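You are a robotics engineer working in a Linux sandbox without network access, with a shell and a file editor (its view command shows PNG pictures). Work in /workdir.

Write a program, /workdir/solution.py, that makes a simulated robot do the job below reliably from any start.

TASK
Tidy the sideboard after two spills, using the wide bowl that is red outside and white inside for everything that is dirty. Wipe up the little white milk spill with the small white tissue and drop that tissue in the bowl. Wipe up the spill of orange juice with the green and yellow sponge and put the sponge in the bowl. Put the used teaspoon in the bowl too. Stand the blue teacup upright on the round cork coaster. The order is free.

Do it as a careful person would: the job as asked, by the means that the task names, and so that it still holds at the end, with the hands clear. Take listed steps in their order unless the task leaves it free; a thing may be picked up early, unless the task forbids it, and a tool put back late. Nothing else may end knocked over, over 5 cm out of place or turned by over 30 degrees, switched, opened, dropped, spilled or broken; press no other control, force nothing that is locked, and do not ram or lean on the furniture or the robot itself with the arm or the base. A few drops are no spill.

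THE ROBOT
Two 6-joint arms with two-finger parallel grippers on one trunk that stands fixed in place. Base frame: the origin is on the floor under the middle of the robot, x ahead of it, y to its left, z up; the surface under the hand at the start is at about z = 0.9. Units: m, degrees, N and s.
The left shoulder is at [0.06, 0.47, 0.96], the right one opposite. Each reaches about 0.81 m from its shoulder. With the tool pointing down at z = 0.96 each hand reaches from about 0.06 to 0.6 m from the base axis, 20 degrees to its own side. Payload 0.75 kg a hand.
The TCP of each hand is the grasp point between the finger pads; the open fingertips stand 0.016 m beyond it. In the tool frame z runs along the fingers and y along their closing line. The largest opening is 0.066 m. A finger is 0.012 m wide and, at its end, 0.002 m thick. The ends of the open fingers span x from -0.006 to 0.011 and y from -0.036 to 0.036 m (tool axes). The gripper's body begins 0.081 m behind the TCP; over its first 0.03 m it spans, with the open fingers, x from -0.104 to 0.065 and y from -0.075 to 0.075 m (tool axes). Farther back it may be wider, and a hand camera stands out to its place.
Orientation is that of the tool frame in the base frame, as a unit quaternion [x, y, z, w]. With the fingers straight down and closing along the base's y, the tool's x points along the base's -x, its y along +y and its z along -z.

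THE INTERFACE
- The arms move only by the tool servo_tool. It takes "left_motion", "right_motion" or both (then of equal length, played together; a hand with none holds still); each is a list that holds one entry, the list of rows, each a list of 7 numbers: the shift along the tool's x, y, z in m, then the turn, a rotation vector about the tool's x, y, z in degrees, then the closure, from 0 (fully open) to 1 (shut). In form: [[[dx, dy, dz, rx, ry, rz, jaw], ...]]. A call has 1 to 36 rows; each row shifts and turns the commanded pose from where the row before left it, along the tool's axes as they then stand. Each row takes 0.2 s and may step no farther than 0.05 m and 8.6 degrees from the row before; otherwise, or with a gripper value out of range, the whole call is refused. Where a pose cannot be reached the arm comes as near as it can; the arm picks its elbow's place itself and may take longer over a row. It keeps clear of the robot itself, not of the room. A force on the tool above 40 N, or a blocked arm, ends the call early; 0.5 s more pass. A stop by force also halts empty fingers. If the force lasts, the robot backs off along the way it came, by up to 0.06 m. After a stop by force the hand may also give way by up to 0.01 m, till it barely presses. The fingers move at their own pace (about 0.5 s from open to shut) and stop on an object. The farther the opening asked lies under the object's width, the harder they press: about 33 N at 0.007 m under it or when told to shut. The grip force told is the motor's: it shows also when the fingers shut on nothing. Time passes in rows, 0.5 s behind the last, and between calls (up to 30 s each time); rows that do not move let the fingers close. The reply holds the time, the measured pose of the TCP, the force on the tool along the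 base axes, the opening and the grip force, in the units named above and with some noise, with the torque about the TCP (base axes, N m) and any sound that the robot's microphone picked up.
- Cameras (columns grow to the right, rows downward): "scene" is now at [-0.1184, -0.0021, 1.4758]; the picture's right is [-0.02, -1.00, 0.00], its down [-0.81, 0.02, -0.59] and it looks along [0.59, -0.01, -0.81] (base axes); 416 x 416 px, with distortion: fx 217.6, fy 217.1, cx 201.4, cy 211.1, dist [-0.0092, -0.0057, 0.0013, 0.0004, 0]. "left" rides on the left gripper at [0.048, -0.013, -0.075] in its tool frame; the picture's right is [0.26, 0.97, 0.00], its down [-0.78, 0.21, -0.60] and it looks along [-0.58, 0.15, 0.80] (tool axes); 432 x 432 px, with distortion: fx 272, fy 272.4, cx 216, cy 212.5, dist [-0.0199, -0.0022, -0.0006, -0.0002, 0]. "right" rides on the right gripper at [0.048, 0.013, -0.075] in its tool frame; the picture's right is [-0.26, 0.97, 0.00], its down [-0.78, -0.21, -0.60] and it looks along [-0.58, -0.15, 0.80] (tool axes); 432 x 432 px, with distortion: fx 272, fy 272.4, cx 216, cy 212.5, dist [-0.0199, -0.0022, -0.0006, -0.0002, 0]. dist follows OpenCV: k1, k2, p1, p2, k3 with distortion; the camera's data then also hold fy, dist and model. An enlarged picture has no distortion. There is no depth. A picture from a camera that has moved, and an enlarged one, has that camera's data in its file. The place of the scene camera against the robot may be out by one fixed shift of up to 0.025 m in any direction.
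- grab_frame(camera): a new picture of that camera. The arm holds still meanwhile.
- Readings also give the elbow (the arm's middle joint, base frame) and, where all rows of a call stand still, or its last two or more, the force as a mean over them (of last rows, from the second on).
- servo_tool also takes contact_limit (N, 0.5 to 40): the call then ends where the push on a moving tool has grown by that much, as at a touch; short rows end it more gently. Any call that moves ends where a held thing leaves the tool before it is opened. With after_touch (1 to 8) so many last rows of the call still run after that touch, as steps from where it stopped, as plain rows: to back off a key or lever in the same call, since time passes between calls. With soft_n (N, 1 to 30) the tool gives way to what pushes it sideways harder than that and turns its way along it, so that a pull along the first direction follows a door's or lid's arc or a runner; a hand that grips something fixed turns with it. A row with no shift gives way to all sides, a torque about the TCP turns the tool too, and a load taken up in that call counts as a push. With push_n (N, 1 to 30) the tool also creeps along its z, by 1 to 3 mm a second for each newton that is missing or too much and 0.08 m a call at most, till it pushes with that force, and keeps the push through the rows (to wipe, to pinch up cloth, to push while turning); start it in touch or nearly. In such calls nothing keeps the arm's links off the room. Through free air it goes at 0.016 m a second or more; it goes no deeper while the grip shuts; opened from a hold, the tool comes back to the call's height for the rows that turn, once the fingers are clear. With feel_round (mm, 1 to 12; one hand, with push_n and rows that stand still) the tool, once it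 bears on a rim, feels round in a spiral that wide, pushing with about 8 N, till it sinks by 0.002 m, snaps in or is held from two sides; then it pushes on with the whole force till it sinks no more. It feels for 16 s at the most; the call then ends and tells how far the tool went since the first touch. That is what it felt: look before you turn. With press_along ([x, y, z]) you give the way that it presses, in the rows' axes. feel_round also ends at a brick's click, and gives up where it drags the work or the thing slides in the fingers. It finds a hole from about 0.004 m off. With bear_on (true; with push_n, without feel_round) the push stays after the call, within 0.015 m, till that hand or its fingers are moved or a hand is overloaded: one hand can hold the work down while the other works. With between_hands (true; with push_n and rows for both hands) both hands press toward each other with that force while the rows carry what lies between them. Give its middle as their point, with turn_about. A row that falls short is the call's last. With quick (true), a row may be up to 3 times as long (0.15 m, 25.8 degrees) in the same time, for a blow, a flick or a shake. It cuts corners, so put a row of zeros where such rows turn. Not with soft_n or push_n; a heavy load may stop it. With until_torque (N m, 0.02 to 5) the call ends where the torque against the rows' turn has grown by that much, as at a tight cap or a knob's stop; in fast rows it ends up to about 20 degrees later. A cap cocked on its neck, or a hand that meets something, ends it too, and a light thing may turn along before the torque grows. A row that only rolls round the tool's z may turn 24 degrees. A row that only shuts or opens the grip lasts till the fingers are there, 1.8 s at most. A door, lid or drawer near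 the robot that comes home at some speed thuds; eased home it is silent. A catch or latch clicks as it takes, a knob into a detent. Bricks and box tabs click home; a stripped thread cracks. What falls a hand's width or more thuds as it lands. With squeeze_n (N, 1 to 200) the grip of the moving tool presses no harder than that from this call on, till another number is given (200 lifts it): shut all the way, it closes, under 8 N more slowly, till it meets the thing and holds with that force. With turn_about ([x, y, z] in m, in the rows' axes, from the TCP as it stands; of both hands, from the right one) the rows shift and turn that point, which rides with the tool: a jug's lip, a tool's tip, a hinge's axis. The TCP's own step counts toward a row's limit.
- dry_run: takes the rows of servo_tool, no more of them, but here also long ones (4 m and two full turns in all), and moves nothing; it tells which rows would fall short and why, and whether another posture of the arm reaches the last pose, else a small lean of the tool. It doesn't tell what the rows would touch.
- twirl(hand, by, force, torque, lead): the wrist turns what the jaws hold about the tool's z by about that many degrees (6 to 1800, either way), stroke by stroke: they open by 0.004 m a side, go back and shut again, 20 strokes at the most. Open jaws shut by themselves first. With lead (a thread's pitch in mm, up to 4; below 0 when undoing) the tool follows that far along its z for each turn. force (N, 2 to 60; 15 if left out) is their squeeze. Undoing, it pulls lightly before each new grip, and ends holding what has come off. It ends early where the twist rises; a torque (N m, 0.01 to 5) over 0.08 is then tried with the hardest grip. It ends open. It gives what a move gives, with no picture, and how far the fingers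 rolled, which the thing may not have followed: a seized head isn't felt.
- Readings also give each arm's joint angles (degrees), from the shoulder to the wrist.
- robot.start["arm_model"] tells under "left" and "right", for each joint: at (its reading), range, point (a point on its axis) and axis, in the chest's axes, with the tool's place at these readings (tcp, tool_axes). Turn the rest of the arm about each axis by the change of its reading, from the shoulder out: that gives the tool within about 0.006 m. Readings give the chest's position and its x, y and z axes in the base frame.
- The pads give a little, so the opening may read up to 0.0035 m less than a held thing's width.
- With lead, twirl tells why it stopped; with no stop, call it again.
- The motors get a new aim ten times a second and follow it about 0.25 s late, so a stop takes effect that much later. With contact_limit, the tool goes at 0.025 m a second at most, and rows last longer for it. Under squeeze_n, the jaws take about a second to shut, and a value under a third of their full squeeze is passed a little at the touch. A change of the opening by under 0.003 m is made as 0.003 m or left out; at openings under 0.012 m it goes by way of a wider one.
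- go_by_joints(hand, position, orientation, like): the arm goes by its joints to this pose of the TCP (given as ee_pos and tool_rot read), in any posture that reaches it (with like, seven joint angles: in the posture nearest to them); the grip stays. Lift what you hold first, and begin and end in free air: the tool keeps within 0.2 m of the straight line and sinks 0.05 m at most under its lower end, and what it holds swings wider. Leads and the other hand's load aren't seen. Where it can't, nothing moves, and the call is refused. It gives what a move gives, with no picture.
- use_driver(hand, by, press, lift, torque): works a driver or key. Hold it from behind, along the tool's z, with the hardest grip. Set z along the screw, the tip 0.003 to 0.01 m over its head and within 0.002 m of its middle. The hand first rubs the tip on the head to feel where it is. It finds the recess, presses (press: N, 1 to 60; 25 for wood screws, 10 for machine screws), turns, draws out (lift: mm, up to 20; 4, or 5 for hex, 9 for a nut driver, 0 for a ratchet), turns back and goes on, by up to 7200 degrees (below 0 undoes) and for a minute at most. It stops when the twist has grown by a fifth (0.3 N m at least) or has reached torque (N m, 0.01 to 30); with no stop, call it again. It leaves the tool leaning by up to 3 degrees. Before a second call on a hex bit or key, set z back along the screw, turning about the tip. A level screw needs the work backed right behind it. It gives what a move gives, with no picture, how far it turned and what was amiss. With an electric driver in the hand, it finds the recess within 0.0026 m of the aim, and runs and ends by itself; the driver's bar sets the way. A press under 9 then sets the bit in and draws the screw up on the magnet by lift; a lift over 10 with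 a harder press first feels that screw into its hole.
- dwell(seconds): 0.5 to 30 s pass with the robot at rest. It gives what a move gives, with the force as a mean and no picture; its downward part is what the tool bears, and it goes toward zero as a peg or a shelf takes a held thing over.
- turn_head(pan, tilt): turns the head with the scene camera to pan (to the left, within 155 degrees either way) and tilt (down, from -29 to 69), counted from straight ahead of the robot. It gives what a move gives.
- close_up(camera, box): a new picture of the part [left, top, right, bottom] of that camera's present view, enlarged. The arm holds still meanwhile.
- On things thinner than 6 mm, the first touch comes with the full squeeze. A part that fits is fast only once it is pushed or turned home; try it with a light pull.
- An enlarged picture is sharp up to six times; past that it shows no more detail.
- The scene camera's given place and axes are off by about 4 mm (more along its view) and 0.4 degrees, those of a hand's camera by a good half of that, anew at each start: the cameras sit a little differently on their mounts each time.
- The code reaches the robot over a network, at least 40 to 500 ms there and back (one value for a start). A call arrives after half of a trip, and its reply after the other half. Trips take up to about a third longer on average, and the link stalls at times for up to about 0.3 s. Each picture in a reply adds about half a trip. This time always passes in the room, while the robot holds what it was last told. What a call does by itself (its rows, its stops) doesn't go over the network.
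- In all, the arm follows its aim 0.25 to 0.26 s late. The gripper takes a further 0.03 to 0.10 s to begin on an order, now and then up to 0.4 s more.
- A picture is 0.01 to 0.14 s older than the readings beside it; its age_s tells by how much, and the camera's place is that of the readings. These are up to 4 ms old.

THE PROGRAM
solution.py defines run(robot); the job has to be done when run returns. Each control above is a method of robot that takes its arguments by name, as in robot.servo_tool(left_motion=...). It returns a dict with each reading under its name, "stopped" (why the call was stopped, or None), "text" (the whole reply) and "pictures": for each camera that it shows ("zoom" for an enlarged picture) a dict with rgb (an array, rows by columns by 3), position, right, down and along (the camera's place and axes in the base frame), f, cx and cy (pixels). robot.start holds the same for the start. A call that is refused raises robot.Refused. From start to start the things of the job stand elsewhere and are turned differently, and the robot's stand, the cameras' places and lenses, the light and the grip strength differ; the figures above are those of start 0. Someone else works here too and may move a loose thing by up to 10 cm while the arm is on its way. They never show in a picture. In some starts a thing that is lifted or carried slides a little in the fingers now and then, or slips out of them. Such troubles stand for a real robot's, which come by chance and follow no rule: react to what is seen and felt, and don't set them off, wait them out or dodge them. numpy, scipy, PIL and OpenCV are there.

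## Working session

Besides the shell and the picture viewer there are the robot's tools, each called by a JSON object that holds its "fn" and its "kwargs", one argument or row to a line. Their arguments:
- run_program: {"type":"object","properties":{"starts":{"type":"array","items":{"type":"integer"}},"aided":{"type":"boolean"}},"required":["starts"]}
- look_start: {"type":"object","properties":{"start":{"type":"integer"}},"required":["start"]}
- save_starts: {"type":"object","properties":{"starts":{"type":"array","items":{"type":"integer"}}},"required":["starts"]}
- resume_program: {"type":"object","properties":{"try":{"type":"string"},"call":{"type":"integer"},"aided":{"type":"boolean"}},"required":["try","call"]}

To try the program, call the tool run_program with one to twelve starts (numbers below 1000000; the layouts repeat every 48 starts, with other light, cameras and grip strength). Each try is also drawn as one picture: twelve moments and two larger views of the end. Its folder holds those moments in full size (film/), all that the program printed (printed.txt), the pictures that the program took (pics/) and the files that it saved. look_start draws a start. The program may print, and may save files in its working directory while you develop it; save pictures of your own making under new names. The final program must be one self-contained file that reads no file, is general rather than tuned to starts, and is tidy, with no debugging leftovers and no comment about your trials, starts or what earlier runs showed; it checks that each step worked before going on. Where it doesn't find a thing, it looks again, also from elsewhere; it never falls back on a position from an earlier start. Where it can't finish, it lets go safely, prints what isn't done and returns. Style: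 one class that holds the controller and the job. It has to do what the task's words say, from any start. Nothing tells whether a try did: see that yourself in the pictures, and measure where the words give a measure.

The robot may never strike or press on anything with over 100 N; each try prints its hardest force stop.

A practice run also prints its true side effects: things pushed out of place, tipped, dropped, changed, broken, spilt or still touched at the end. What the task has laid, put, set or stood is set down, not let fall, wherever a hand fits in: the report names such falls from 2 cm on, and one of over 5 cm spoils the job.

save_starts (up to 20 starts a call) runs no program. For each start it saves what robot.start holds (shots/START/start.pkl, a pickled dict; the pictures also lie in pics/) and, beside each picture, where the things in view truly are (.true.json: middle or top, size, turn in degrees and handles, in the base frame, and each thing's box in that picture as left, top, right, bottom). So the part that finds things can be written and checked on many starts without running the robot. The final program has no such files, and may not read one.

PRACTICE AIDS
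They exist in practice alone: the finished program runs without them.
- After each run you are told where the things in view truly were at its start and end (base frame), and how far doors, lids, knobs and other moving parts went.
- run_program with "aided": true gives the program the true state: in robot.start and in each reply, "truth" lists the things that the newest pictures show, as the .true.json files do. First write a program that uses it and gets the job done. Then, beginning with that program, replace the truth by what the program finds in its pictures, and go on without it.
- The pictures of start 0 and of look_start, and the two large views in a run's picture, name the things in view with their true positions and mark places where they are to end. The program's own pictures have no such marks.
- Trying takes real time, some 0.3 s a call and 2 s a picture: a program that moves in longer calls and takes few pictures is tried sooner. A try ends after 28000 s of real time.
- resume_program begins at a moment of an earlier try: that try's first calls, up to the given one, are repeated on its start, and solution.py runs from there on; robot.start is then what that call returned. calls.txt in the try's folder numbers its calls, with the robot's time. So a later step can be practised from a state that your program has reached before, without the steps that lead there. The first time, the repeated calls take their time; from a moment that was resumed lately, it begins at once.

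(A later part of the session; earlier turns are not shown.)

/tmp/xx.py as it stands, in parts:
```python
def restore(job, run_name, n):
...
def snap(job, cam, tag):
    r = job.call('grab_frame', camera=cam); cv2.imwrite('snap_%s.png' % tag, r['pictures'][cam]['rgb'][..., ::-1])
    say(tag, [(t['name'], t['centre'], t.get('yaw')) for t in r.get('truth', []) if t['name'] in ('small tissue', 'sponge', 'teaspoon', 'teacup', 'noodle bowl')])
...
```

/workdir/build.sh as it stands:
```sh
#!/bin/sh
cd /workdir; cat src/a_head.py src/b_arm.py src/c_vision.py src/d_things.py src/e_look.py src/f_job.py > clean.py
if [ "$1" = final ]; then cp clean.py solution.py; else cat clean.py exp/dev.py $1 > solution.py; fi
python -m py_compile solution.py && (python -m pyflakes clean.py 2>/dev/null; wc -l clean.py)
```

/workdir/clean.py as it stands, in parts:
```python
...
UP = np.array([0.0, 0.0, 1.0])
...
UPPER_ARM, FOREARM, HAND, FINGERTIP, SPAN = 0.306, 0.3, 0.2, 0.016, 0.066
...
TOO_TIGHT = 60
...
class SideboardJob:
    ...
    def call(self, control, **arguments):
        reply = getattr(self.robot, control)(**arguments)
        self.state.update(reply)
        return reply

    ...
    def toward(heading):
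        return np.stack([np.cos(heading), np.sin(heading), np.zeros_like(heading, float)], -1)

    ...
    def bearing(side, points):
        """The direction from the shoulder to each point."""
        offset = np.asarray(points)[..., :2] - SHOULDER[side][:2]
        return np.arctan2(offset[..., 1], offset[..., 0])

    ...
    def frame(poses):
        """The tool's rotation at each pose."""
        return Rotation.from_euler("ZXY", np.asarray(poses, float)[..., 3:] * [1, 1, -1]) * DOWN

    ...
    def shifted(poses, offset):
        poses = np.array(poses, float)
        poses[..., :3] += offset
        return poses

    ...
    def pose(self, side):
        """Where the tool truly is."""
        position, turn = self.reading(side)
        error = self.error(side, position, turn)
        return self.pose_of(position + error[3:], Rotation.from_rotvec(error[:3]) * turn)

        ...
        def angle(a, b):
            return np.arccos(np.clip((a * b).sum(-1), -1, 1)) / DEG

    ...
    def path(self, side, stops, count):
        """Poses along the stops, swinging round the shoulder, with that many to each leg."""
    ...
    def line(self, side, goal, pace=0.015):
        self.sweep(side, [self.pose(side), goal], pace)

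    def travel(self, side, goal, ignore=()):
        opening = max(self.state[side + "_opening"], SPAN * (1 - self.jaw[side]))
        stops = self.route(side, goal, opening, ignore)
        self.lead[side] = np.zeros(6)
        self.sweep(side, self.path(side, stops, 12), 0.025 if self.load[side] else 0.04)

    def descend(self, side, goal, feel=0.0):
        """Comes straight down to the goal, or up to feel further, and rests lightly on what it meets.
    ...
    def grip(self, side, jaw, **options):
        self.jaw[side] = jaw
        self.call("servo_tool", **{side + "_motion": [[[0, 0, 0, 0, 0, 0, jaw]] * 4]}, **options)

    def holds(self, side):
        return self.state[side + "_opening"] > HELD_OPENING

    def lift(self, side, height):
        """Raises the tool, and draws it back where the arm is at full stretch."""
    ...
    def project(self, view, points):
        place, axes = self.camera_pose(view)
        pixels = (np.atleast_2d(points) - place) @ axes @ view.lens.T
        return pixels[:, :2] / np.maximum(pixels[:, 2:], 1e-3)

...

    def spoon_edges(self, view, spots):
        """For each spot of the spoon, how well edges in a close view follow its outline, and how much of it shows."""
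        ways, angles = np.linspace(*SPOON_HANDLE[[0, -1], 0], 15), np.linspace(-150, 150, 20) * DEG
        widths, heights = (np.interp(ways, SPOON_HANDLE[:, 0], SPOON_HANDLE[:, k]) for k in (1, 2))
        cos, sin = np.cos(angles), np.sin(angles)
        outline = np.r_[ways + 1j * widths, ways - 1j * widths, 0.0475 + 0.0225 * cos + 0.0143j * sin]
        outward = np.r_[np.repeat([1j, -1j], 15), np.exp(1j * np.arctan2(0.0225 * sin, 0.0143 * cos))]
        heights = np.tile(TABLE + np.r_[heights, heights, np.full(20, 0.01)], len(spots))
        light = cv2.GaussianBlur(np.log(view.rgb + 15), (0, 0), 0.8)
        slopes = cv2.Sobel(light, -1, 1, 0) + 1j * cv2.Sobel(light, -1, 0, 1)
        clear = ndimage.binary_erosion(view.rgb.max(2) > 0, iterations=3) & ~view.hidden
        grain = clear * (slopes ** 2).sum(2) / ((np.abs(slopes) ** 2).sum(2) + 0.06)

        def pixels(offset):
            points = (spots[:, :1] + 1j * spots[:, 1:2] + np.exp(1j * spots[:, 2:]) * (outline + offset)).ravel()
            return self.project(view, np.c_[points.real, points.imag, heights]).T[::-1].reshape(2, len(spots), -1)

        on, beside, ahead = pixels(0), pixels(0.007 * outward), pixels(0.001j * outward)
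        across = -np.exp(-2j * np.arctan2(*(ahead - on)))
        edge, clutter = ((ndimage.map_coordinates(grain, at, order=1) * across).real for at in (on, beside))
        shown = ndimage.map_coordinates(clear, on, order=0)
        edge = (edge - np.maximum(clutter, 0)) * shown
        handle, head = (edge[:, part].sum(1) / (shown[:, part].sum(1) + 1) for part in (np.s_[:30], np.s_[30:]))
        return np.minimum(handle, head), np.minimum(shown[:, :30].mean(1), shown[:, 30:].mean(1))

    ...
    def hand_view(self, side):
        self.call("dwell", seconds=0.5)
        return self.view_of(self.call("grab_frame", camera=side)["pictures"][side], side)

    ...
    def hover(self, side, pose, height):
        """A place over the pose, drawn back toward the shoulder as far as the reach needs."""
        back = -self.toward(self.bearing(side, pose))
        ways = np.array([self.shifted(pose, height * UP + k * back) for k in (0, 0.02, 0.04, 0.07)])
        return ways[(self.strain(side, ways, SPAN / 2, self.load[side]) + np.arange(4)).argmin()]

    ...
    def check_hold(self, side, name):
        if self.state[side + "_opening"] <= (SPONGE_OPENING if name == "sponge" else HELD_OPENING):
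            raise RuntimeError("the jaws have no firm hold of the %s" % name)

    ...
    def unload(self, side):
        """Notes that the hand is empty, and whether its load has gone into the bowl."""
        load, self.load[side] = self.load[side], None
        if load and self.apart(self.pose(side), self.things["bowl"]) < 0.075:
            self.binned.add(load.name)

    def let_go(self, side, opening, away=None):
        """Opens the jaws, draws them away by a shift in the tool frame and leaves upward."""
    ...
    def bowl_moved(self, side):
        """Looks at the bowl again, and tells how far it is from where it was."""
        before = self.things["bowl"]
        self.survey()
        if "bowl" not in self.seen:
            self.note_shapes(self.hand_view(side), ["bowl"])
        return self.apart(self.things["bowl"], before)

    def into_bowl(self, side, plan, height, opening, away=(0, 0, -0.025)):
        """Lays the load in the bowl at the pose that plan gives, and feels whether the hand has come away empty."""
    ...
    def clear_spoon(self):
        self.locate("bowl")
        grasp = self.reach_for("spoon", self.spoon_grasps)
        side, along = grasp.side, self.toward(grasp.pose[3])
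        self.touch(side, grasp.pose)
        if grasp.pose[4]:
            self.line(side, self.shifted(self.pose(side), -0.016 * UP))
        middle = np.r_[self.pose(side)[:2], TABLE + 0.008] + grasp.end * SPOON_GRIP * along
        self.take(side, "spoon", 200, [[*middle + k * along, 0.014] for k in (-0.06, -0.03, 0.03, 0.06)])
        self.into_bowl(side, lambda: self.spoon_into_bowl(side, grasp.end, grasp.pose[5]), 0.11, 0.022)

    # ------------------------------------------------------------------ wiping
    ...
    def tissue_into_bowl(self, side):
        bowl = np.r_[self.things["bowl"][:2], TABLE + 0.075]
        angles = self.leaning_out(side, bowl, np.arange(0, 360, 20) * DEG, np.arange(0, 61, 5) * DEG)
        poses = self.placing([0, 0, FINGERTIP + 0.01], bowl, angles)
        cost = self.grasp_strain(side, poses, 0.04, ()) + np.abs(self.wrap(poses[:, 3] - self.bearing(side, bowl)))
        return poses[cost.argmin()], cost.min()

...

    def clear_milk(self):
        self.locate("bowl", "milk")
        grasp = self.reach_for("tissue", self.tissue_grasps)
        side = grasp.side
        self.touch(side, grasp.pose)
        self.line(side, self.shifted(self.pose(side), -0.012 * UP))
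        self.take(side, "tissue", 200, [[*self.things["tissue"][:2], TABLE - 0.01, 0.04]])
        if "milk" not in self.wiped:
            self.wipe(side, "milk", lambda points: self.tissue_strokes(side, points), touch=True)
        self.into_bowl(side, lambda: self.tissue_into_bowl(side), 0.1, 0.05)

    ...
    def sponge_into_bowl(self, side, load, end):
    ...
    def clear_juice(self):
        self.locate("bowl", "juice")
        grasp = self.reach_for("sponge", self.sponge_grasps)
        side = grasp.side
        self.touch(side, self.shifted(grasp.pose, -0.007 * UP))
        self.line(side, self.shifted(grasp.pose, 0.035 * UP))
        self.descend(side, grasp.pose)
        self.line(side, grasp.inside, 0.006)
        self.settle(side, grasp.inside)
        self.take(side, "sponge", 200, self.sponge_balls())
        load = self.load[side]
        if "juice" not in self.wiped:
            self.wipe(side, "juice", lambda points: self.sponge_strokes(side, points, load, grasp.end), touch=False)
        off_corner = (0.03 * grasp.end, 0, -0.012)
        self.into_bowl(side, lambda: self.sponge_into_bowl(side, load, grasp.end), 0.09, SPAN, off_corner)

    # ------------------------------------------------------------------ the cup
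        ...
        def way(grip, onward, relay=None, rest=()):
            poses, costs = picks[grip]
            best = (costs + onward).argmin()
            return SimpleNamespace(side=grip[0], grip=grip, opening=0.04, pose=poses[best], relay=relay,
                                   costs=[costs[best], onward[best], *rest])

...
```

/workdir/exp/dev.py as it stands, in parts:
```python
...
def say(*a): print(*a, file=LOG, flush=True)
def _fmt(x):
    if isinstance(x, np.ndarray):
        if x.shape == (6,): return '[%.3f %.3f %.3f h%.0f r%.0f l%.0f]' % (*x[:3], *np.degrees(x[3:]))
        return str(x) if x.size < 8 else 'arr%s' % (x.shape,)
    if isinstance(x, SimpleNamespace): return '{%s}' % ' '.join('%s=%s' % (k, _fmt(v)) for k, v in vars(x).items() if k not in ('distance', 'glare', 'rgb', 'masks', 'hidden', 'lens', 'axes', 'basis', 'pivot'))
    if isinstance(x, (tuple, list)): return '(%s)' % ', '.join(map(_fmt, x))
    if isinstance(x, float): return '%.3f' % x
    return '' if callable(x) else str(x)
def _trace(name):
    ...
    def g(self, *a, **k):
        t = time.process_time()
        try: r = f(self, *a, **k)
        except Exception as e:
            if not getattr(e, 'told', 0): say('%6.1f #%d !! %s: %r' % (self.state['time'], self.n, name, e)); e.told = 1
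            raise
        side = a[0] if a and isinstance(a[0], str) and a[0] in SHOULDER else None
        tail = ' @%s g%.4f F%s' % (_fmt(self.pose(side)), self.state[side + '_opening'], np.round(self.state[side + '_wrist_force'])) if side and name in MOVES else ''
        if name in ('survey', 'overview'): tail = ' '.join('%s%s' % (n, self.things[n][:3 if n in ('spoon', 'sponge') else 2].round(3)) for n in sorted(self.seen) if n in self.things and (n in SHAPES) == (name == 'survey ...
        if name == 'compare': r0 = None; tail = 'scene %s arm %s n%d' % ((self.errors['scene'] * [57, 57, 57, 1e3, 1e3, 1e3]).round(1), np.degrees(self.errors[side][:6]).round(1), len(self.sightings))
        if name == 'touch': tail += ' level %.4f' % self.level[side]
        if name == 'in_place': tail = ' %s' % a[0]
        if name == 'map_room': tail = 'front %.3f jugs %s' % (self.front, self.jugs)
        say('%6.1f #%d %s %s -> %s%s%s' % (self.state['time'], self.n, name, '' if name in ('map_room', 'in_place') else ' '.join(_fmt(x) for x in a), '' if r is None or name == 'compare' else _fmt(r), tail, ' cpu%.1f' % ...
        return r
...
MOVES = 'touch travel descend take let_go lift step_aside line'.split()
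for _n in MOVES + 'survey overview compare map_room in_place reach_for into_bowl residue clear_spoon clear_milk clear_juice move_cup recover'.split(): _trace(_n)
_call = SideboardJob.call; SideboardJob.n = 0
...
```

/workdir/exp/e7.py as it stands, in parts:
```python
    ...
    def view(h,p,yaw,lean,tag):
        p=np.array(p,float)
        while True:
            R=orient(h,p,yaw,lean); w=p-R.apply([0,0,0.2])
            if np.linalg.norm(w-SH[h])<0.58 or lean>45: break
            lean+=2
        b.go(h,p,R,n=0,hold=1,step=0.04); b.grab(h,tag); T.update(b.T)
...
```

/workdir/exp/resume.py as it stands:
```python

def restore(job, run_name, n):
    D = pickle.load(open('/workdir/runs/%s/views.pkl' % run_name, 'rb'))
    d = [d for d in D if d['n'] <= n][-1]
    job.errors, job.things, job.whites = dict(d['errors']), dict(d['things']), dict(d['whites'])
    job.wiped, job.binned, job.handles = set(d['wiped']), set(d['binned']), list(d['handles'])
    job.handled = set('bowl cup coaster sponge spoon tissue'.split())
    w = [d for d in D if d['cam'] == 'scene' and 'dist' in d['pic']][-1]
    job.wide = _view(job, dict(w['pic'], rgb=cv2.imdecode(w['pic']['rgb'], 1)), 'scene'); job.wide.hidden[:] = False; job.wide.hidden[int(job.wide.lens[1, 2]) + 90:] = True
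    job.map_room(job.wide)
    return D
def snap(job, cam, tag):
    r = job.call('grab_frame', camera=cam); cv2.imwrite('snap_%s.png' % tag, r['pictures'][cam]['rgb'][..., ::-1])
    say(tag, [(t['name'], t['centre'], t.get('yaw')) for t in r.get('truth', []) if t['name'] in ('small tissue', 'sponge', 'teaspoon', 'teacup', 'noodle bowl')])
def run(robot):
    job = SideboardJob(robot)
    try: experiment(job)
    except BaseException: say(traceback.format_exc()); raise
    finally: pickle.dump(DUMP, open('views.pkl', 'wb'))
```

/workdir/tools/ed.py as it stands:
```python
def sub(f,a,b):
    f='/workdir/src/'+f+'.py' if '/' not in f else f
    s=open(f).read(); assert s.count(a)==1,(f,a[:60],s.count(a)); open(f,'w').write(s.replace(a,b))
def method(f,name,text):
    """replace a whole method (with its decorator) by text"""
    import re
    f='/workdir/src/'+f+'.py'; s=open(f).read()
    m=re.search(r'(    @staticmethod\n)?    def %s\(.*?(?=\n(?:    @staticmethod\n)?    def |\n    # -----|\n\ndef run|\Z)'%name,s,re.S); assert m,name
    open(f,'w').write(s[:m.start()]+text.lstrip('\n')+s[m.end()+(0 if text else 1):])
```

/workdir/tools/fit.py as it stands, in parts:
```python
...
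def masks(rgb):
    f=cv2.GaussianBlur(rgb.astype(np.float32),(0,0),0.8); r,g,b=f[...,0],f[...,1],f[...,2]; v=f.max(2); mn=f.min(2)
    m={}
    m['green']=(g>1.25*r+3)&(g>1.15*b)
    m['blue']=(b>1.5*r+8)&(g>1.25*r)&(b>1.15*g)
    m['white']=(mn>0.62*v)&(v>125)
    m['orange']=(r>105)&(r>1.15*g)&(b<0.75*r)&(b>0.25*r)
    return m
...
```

{"fn": "resume_program", "kwargs": {
  "try": "028_start124",
  "call": 172,
  "aided": true
}}

```text
start 124: the program ran to its end; ended at 222 s after 12 calls; force stops 0; side effects: tissue is still touched; sponge was laid on the spill, not wiped over it; picture: runs/029_start124/film.png
truly, at the start (base frame, m): small tissue middle [0.409, -0.183, 0.905], its own corners [[0.348, -0.163, 0.9], [0.39, -0.251, 0.9], [0.475, -0.213, 0.906], [0.429, -0.117, 0.9]], 92% lying open; noodle bowl middle [0.37, -0.01, 0.942], turned -90.0 degrees; teaspoon middle [0.612, 0.238, 0.907], turned -109.0 degrees; sponge middle [0.325, 0.15, 0.916]; teacup middle [0.293, -0.327, 0.931], turned -44.0 degrees; coaster top [0.552, 0.048, 0.906], turned -130.0 degrees; coaster middle [0.552, 0.048, 0.903], turned -130.0 degrees
truly, at the end (base frame, m): small tissue middle [0.336, -0.055, 1.056], its own corners [[0.317, -0.054, 1.033], [0.319, -0.082, 1.051], [0.345, -0.054, 1.023], [0.363, -0.017, 1.065]], 20% lying open; noodle bowl middle [0.37, -0.01, 0.942], turned -90.0 degrees; teaspoon middle [0.354, 0.013, 0.949], turned -71.0 degrees; sponge middle [0.325, 0.15, 0.916]; teacup middle [0.293, -0.327, 0.931], turned -44.0 degrees; coaster top [0.552, 0.048, 0.906], turned -130.0 degrees; coaster middle [0.552, 0.048, 0.903], turned -130.0 degrees; centre drawer middle [0.404, -0.189, 0.748], slid to 0.0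 (shut 0.0, open 0.268); water jug lid middle [0.552, 0.52, 1.226], turned to -0.0 degrees (shut 0.0, open 80.0); water jug middle [0.532, 0.524, 1.058], turned -11.0 degrees
truly, parts that move: jug end drawer slides from 0 (shut) to 268 (open) mm: 0 at the start, 0 to 0 on the way, 0 at the end; centre drawer slides from 0 (shut) to 268 (open) mm: 0 at the start, 0 to 0 on the way, 0 at the end; water jug lid turns from 0 (shut) to 80 (open) degrees: -0 at the start, -0 to -0 on the way, -0 at the end
```

```bash
cd /workdir; R=$(ls -d runs/*_start124 | tail -1); echo $R; grep -E "^[0-9]h" $R/log.txt | sed -E "s/\('(sponge|teaspoon|teacup|noodle bowl)', \[[^]]*\], [^)]*\),? ?//g" | cut -c1-120; python - $R <<'E'
import cv2,numpy as np,sys
R=sys.argv[1]+'/'
cv2.imwrite('/tmp/v.png',np.vstack([np.hstack([cv2.resize(cv2.imread(R+'snap_%d%s.png'%(k,c)),(320,320)) for k in range(4)]) for c in 'hs']))
E
```

```text
runs/029_start124
0h [('small tissue', [0.365, -0.009, 0.981], None), ]
1h [('small tissue', [0.343, 0.0, 0.964], None), ]
2h [('small tissue', [0.315, -0.04, 1.057], None), ]
3h [('small tissue', [0.336, -0.055, 1.056], None), ]
```

View /tmp/v.png

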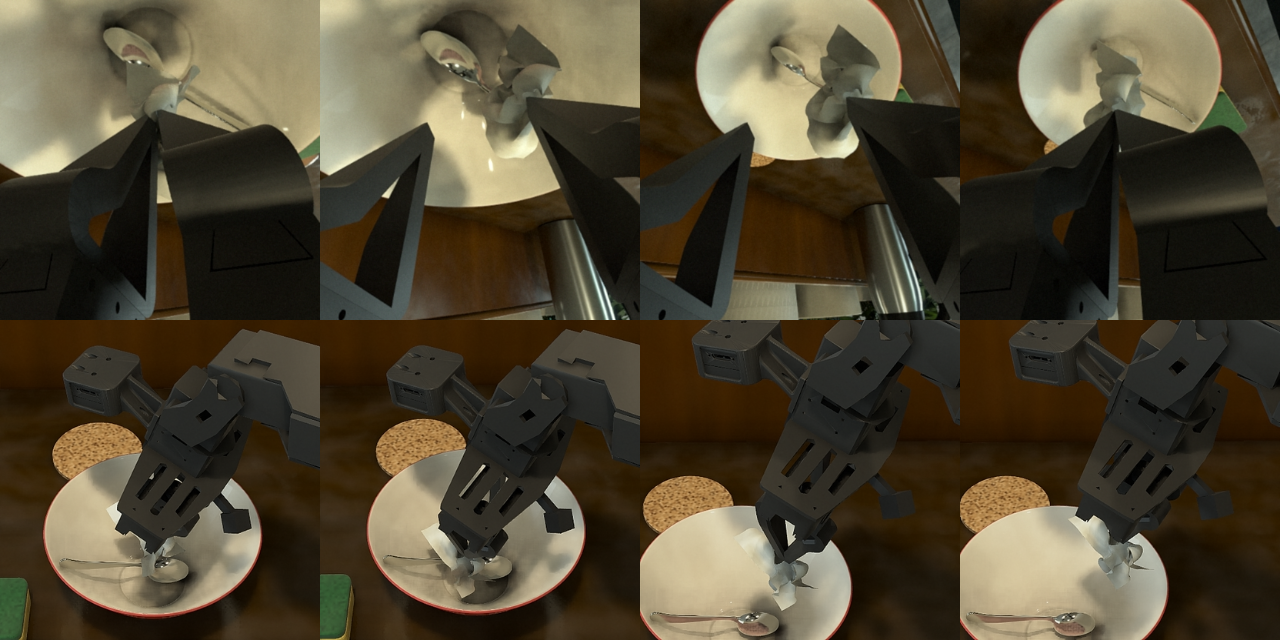

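```bash
cd /workdir; cat > /tmp/x.py <<'E'
def zoom(job, tag, at):
    u = job.project(job.wide, at)[0].astype(int)
    r = job.call('close_up', camera='scene', box=[int(u[0]) - 30, int(u[1]) - 30, int(u[0]) + 30, int(u[1]) + 30]); cv2.imwrite('snap_%s.png' % tag, r['pictures']['zoom']['rgb'][..., ::-1])
def experiment(job):
    restore(job, '028_start124', 172); side = 'right'
    job.jaw[side] = 1.0
    def both(t): snap(job, side, t + 'h'); zoom(job, t + 's', job.pose(side)[:3] - 0.02 * UP); say(t, _fmt(job.pose(side)))
    p = job.pose(side)
    job.grip(side, 1 - 0.05 / SPAN, squeeze_n=200)
    job.line(side, job.shifted(p, 0.04 * UP)); both('0')
    j = job.jaw[side]
    job.call('servo_tool', right_motion=[[[0, 0, d, 0, 0, 0, j] for d in (-0.04, 0.04) * 4]]); both('1')
    job.call('servo_tool', right_motion=[[[0, 0, d, 0, 0, 0, j] for d in (-0.08, 0, 0.08, 0) * 3]], quick=True); both('2')
    job.call('servo_tool', right_motion=[[[0, 0, 0, 0, 0, 0, k] for k in (1, 1, 1, 0, 0, 0) * 3]]); job.jaw[side] = 0; both('3')
E
cat exp/resume.py /tmp/x.py > /tmp/xx.py; ./build.sh /tmp/xx.py; cat > tools/snaps.sh <<'F'
#!/bin/bash
cd /workdir; R=$(ls -d runs/* | tail -1); echo $R; grep -E "^[0-9]+h? |!!|Trace|stop:|===" $R/log.txt | sed -E "s/\('(sponge|teaspoon|teacup|noodle bowl)', \[[^]]*\], [^)]*\),? ?//g" | cut -c1-140; python - $R <<'E'
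import cv2,numpy as np,sys,glob
R=sys.argv[1]+'/'; n=len(glob.glob(R+'snap_*h.png')); w=min(320,1300//n)
cv2.imwrite('/tmp/v.png',np.vstack([np.hstack([cv2.resize(cv2.imread(R+'snap_%d%s.png'%(k,c)),(w,w)) for k in range(n)]) for c in 'hs']))
E
F
chmod +x tools/snaps.sh
```

```text
1453 clean.py
```

{"fn": "resume_program", "kwargs": {
  "try": "028_start124",
  "call": 172,
  "aided": true
}}

```text
start 124: the program ran to its end; ended at 229 s after 13 calls; force stops 0; side effects: sponge was laid on the spill, not wiped over it; picture: runs/030_start124/film.png
truly, at the start (base frame, m): small tissue middle [0.409, -0.183, 0.905], its own corners [[0.348, -0.163, 0.9], [0.39, -0.251, 0.9], [0.475, -0.213, 0.906], [0.429, -0.117, 0.9]], 92% lying open; noodle bowl middle [0.37, -0.01, 0.942], turned -90.0 degrees; teaspoon middle [0.612, 0.238, 0.907], turned -109.0 degrees; sponge middle [0.325, 0.15, 0.916]; teacup middle [0.293, -0.327, 0.931], turned -44.0 degrees; coaster top [0.552, 0.048, 0.906], turned -130.0 degrees; coaster middle [0.552, 0.048, 0.903], turned -130.0 degrees
truly, at the end (base frame, m): small tissue middle [0.361, -0.022, 0.932], its own corners [[0.341, -0.011, 0.915], [0.368, -0.04, 0.91], [0.377, -0.039, 0.927], [0.36, 0.017, 0.958]], 15% lying open; noodle bowl middle [0.37, -0.01, 0.942], turned -90.0 degrees; teaspoon middle [0.354, 0.013, 0.949], turned -71.0 degrees; sponge middle [0.325, 0.15, 0.916]; teacup middle [0.293, -0.327, 0.931], turned -44.0 degrees; coaster top [0.552, 0.048, 0.906], turned -130.0 degrees; coaster middle [0.552, 0.048, 0.903], turned -130.0 degrees; centre drawer middle [0.404, -0.189, 0.748], slid to 0.0 (shut 0.0, open 0.268); water jug lid middle [0.552, 0.52, 1.226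], turned to -0.0 degrees (shut 0.0, open 80.0); water jug middle [0.532, 0.524, 1.058], turned -11.0 degrees
truly, parts that move: centre drawer slides from 0 (shut) to 268 (open) mm: 0 at the start, 0 to 0 on the way, 0 at the end; water jug lid turns from 0 (shut) to 80 (open) degrees: -0 at the start, -0 to -0 on the way, -0 at the end; jug end drawer slides from 0 (shut) to 268 (open) mm: 0 at the start, 0 to 0 on the way, 0 at the end
```

```bash
/workdir/tools/snaps.sh
```

```text
runs/030_start124
0h [('small tissue', [0.342, -0.002, 0.996], None), ]
0 [0.366 -0.022 1.029 h60 r-2 l18]
1h [('small tissue', [0.344, 0.0, 1.013], None), ]
1 [0.367 -0.021 1.047 h60 r-2 l20]
2h [('small tissue', [0.345, -0.007, 1.011], None), ]
2 [0.369 -0.029 1.046 h60 r-2 l20]
3h [('small tissue', [0.361, -0.022, 0.932], None), ]
3 [0.367 -0.028 1.041 h60 r-2 l20]
```

View /tmp/v.png

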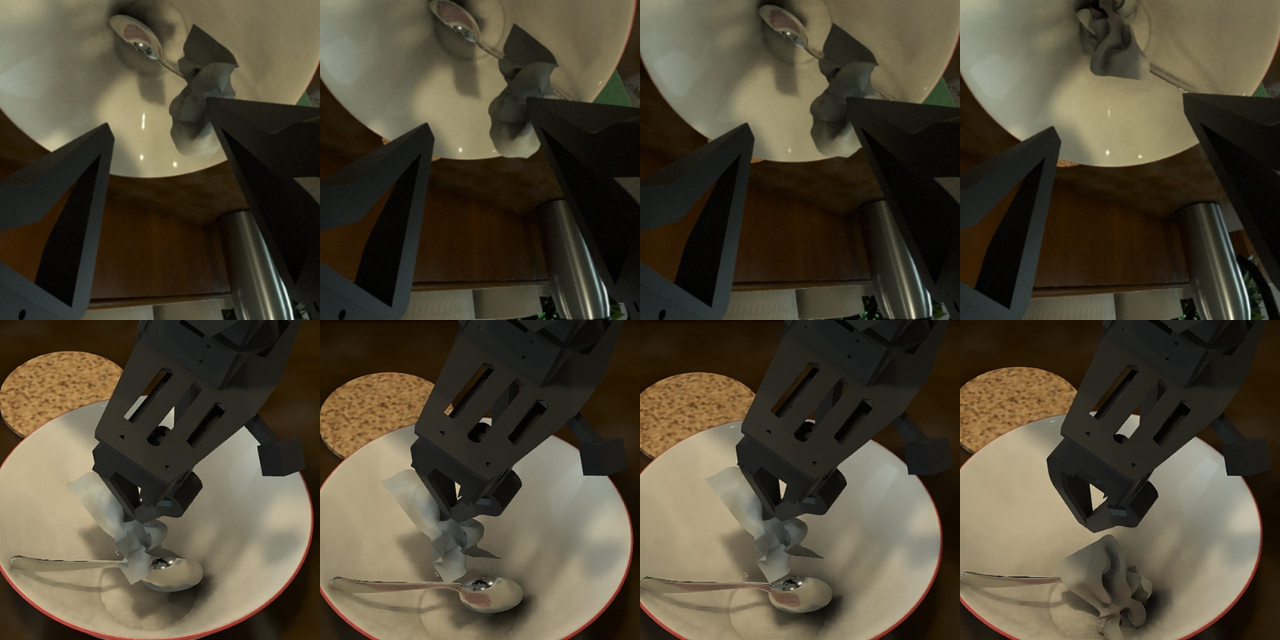

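```bash
cd /workdir; python - <<'E'
import sys; sys.path.insert(0,'tools')
from ed import *
sub('d_things','''        light = cv2.GaussianBlur(np.log(view.rgb + 15), (0, 0), 0.8)
        slopes = cv2.Sobel(light, -1, 1, 0) + 1j * cv2.Sobel(light, -1, 0, 1)
        clear = ndimage.binary_erosion(view.rgb.max(2) > 0, iterations=3) & ~view.hidden
''','''        slopes, clear = self.slopes(view, 0.8)
''')
sub('d_things','''    def spoon_edges(self''','''    @staticmethod
    def slopes(view, blur):
        """The slopes of the brightness as complex numbers, and where nothing of the robot is in the way."""
        light = cv2.GaussianBlur(np.log(view.rgb + 15), (0, 0), blur)
        clear = ndimage.binary_erosion(view.rgb.max(2) > 0, iterations=3) & ~view.hidden
        return cv2.Sobel(light, -1, 1, 0) + 1j * cv2.Sobel(light, -1, 0, 1), clear

    def clinging(self, first, second):
        """How many pixels of edge near the fingertips keep their place in two views of a moving hand."""
        (before, clear), (after, _) = self.slopes(first, 1.5), self.slopes(second, 1.5)
        pose = self.pose(second.camera)
        tips = self.project(second, pose[:3] + self.frame(pose).apply([[0, y, FINGERTIP] for y in (-0.03, 0.03)]))
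        near = np.zeros(clear.shape, np.uint8)
        cv2.line(near, *tips.astype(int), 1, 170)
        near = (near > 0) & ndimage.binary_erosion(clear & first.masks["grey"] & second.masks["grey"], iterations=4)
        before, after = before.mean(2)[near], after.mean(2)[near]
        agreement = np.cos(np.angle(before / (after + 1e-9)))[np.minimum(abs(before), abs(after)) > 0.08]
        return (agreement > 0.9).sum() - (agreement < -0.9).sum()

    def spoon_edges(self''')
method('f_job','into_bowl','''    def into_bowl(self, side, plan, height, release):
        """Releases the load in the bowl at the pose that plan gives, and feels whether the hand is empty then."""
        load = self.load[side]
        self.check_hold(side, load.name)
        for _ in range(5):
            pose, cost = plan()
            if cost > TOO_TIGHT:
                raise RuntimeError("the bowl is out of reach")
            self.travel(side, self.hover(side, pose, height))
            if self.bowl_moved(side) > 0.008:
                continue
            self.line(side, self.shifted(pose, 0.5 * height * UP))
            self.descend(side, pose)
            if self.bowl_moved(side) > 0.02:
                self.lift(side, height)
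                continue
            release()
            self.grip(side, 1.0)
            if not self.holds(side):
                return
            self.load[side] = load
            self.binned.discard(load.name)
        raise RuntimeError("the %s couldn't be left in the bowl" % load.name)
''')
sub('f_job','''grasp.end, grasp.pose[5]), 0.11, 0.022)''','''grasp.end, grasp.pose[5]), 0.11,
                       lambda: self.let_go(side, 0.022, (0, 0, -0.025)))''')
sub('f_job','''        off_corner = (0.03 * grasp.end, 0, -0.012)
        self.into_bowl(side, lambda: self.sponge_into_bowl(side, load, grasp.end), 0.09, SPAN, off_corner)''','''        self.into_bowl(side, lambda: self.sponge_into_bowl(side, load, grasp.end), 0.09,
                       lambda: self.let_go(side, SPAN, (0.03 * grasp.end, 0, -0.012)))''')
sub('f_job','''self.tissue_into_bowl(side), 0.1, 0.05)''','''self.tissue_into_bowl(side), 0.1, lambda: self.drop_tissue(side))''')
sub('f_job','''    def clear_milk(self):''','''    def drop_tissue(self, side):
        """A tissue may cling to a fingertip, so the jaws clap until the hand camera sees none there."""
        low = self.pose(side)
        high = self.shifted(low, 0.04 * UP - 0.02 * self.toward(self.bearing(side, low)))
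        self.grip(side, 0.0, squeeze_n=200)
        for _ in range(5):
            self.call("servo_tool", **{side + "_motion": [[[0] * 6 + [jaw] for jaw in (1, 1, 1, 0, 0, 0) * 3]]})
            before = self.hand_view(side)
            self.line(side, high)
            if self.clinging(before, self.hand_view(side)) < 250:
                self.unload(side)
                self.lift(side, 0.06)
                return
            self.line(side, low)
        raise RuntimeError("the tissue clings to the fingers")

    def clear_milk(self):''')
sub('/workdir/exp/dev.py',"map_room in_place reach_for","map_room in_place clinging reach_for")
sub('/workdir/exp/dev.py',"('map_room', 'in_place')","('map_room', 'in_place', 'clinging')")
E
cat > /tmp/x.py <<'E'
def experiment(job):
    restore(job, '028_start124', 172); side = 'right'
    job.jaw[side] = 1.0
    low = job.pose(side); high = job.shifted(low, 0.04 * UP - 0.02 * job.toward(job.bearing(side, low)))
    job.grip(side, 0.0, squeeze_n=200)
    for k in range(3):
        a = job.hand_view(side); job.line(side, high); say('=== unclapped', job.clinging(a, job.hand_view(side))); snap(job, side, '%dh' % k); job.line(side, low)
    for k in range(3, 6):
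        job.call("servo_tool", **{side + "_motion": [[[0] * 6 + [jaw] for jaw in (1, 1, 1, 0, 0, 0)]]})
        a = job.hand_view(side); job.line(side, high); say('=== clapped', job.clinging(a, job.hand_view(side))); snap(job, side, '%dh' % k); job.line(side, low)
E
cat exp/resume.py /tmp/x.py > /tmp/xx.py; ./build.sh /tmp/xx.py
```

```text
1487 clean.py
```

{"fn": "resume_program", "kwargs": {
  "try": "028_start124",
  "call": 172,
  "aided": true
}}

```text
start 124: the program ran to its end; ended at 254 s after 46 calls; force stops 0; side effects: sponge was laid on the spill, not wiped over it; picture: runs/031_start124/film.png
truly, at the start (base frame, m): small tissue middle [0.409, -0.183, 0.905], its own corners [[0.348, -0.163, 0.9], [0.39, -0.251, 0.9], [0.475, -0.213, 0.906], [0.429, -0.117, 0.9]], 92% lying open; noodle bowl middle [0.37, -0.01, 0.942], turned -90.0 degrees; teaspoon middle [0.612, 0.238, 0.907], turned -109.0 degrees; sponge middle [0.325, 0.15, 0.916]; teacup middle [0.293, -0.327, 0.931], turned -44.0 degrees; coaster top [0.552, 0.048, 0.906], turned -130.0 degrees; coaster middle [0.552, 0.048, 0.903], turned -130.0 degrees
truly, at the end (base frame, m): small tissue middle [0.337, -0.001, 0.929], its own corners [[0.318, 0.003, 0.935], [0.314, -0.009, 0.941], [0.333, -0.017, 0.917], [0.373, 0.0, 0.944]], 16% lying open; noodle bowl middle [0.37, -0.01, 0.942], turned -90.0 degrees; teaspoon middle [0.354, 0.013, 0.949], turned -71.0 degrees; sponge middle [0.325, 0.15, 0.916]; teacup middle [0.293, -0.327, 0.931], turned -44.0 degrees; coaster top [0.552, 0.048, 0.906], turned -130.0 degrees; coaster middle [0.552, 0.048, 0.903], turned -130.0 degrees; centre drawer middle [0.404, -0.189, 0.748], slid to 0.0 (shut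 0.0, open 0.268); water jug lid middle [0.552, 0.52, 1.226], turned to -0.0 degrees (shut 0.0, open 80.0); water jug middle [0.532, 0.524, 1.058], turned -11.0 degrees
truly, parts that move: centre drawer slides from 0 (shut) to 268 (open) mm: 0 at the start, 0 to 0 on the way, 0 at the end; water jug lid turns from 0 (shut) to 80 (open) degrees: -0 at the start, -0 to -0 on the way, -0 at the end; jug end drawer slides from 0 (shut) to 268 (open) mm: 0 at the start, 0 to 0 on the way, 0 at the end
```

```bash
/workdir/tools/snaps.sh 2>/dev/null
```

```text
runs/031_start124
=== unclapped 2472
0h [('small tissue', [0.337, -0.001, 0.929], None), ]
=== unclapped 2804
1h [('small tissue', [0.337, -0.001, 0.929], None), ]
=== unclapped 2887
2h [('small tissue', [0.337, -0.001, 0.929], None), ]
=== clapped 3004
3h [('small tissue', [0.337, -0.001, 0.929], None), ]
=== clapped 2838
4h [('small tissue', [0.337, -0.001, 0.929], None), ]
=== clapped 2657
5h [('small tissue', [0.337, -0.001, 0.929], None), ]
```

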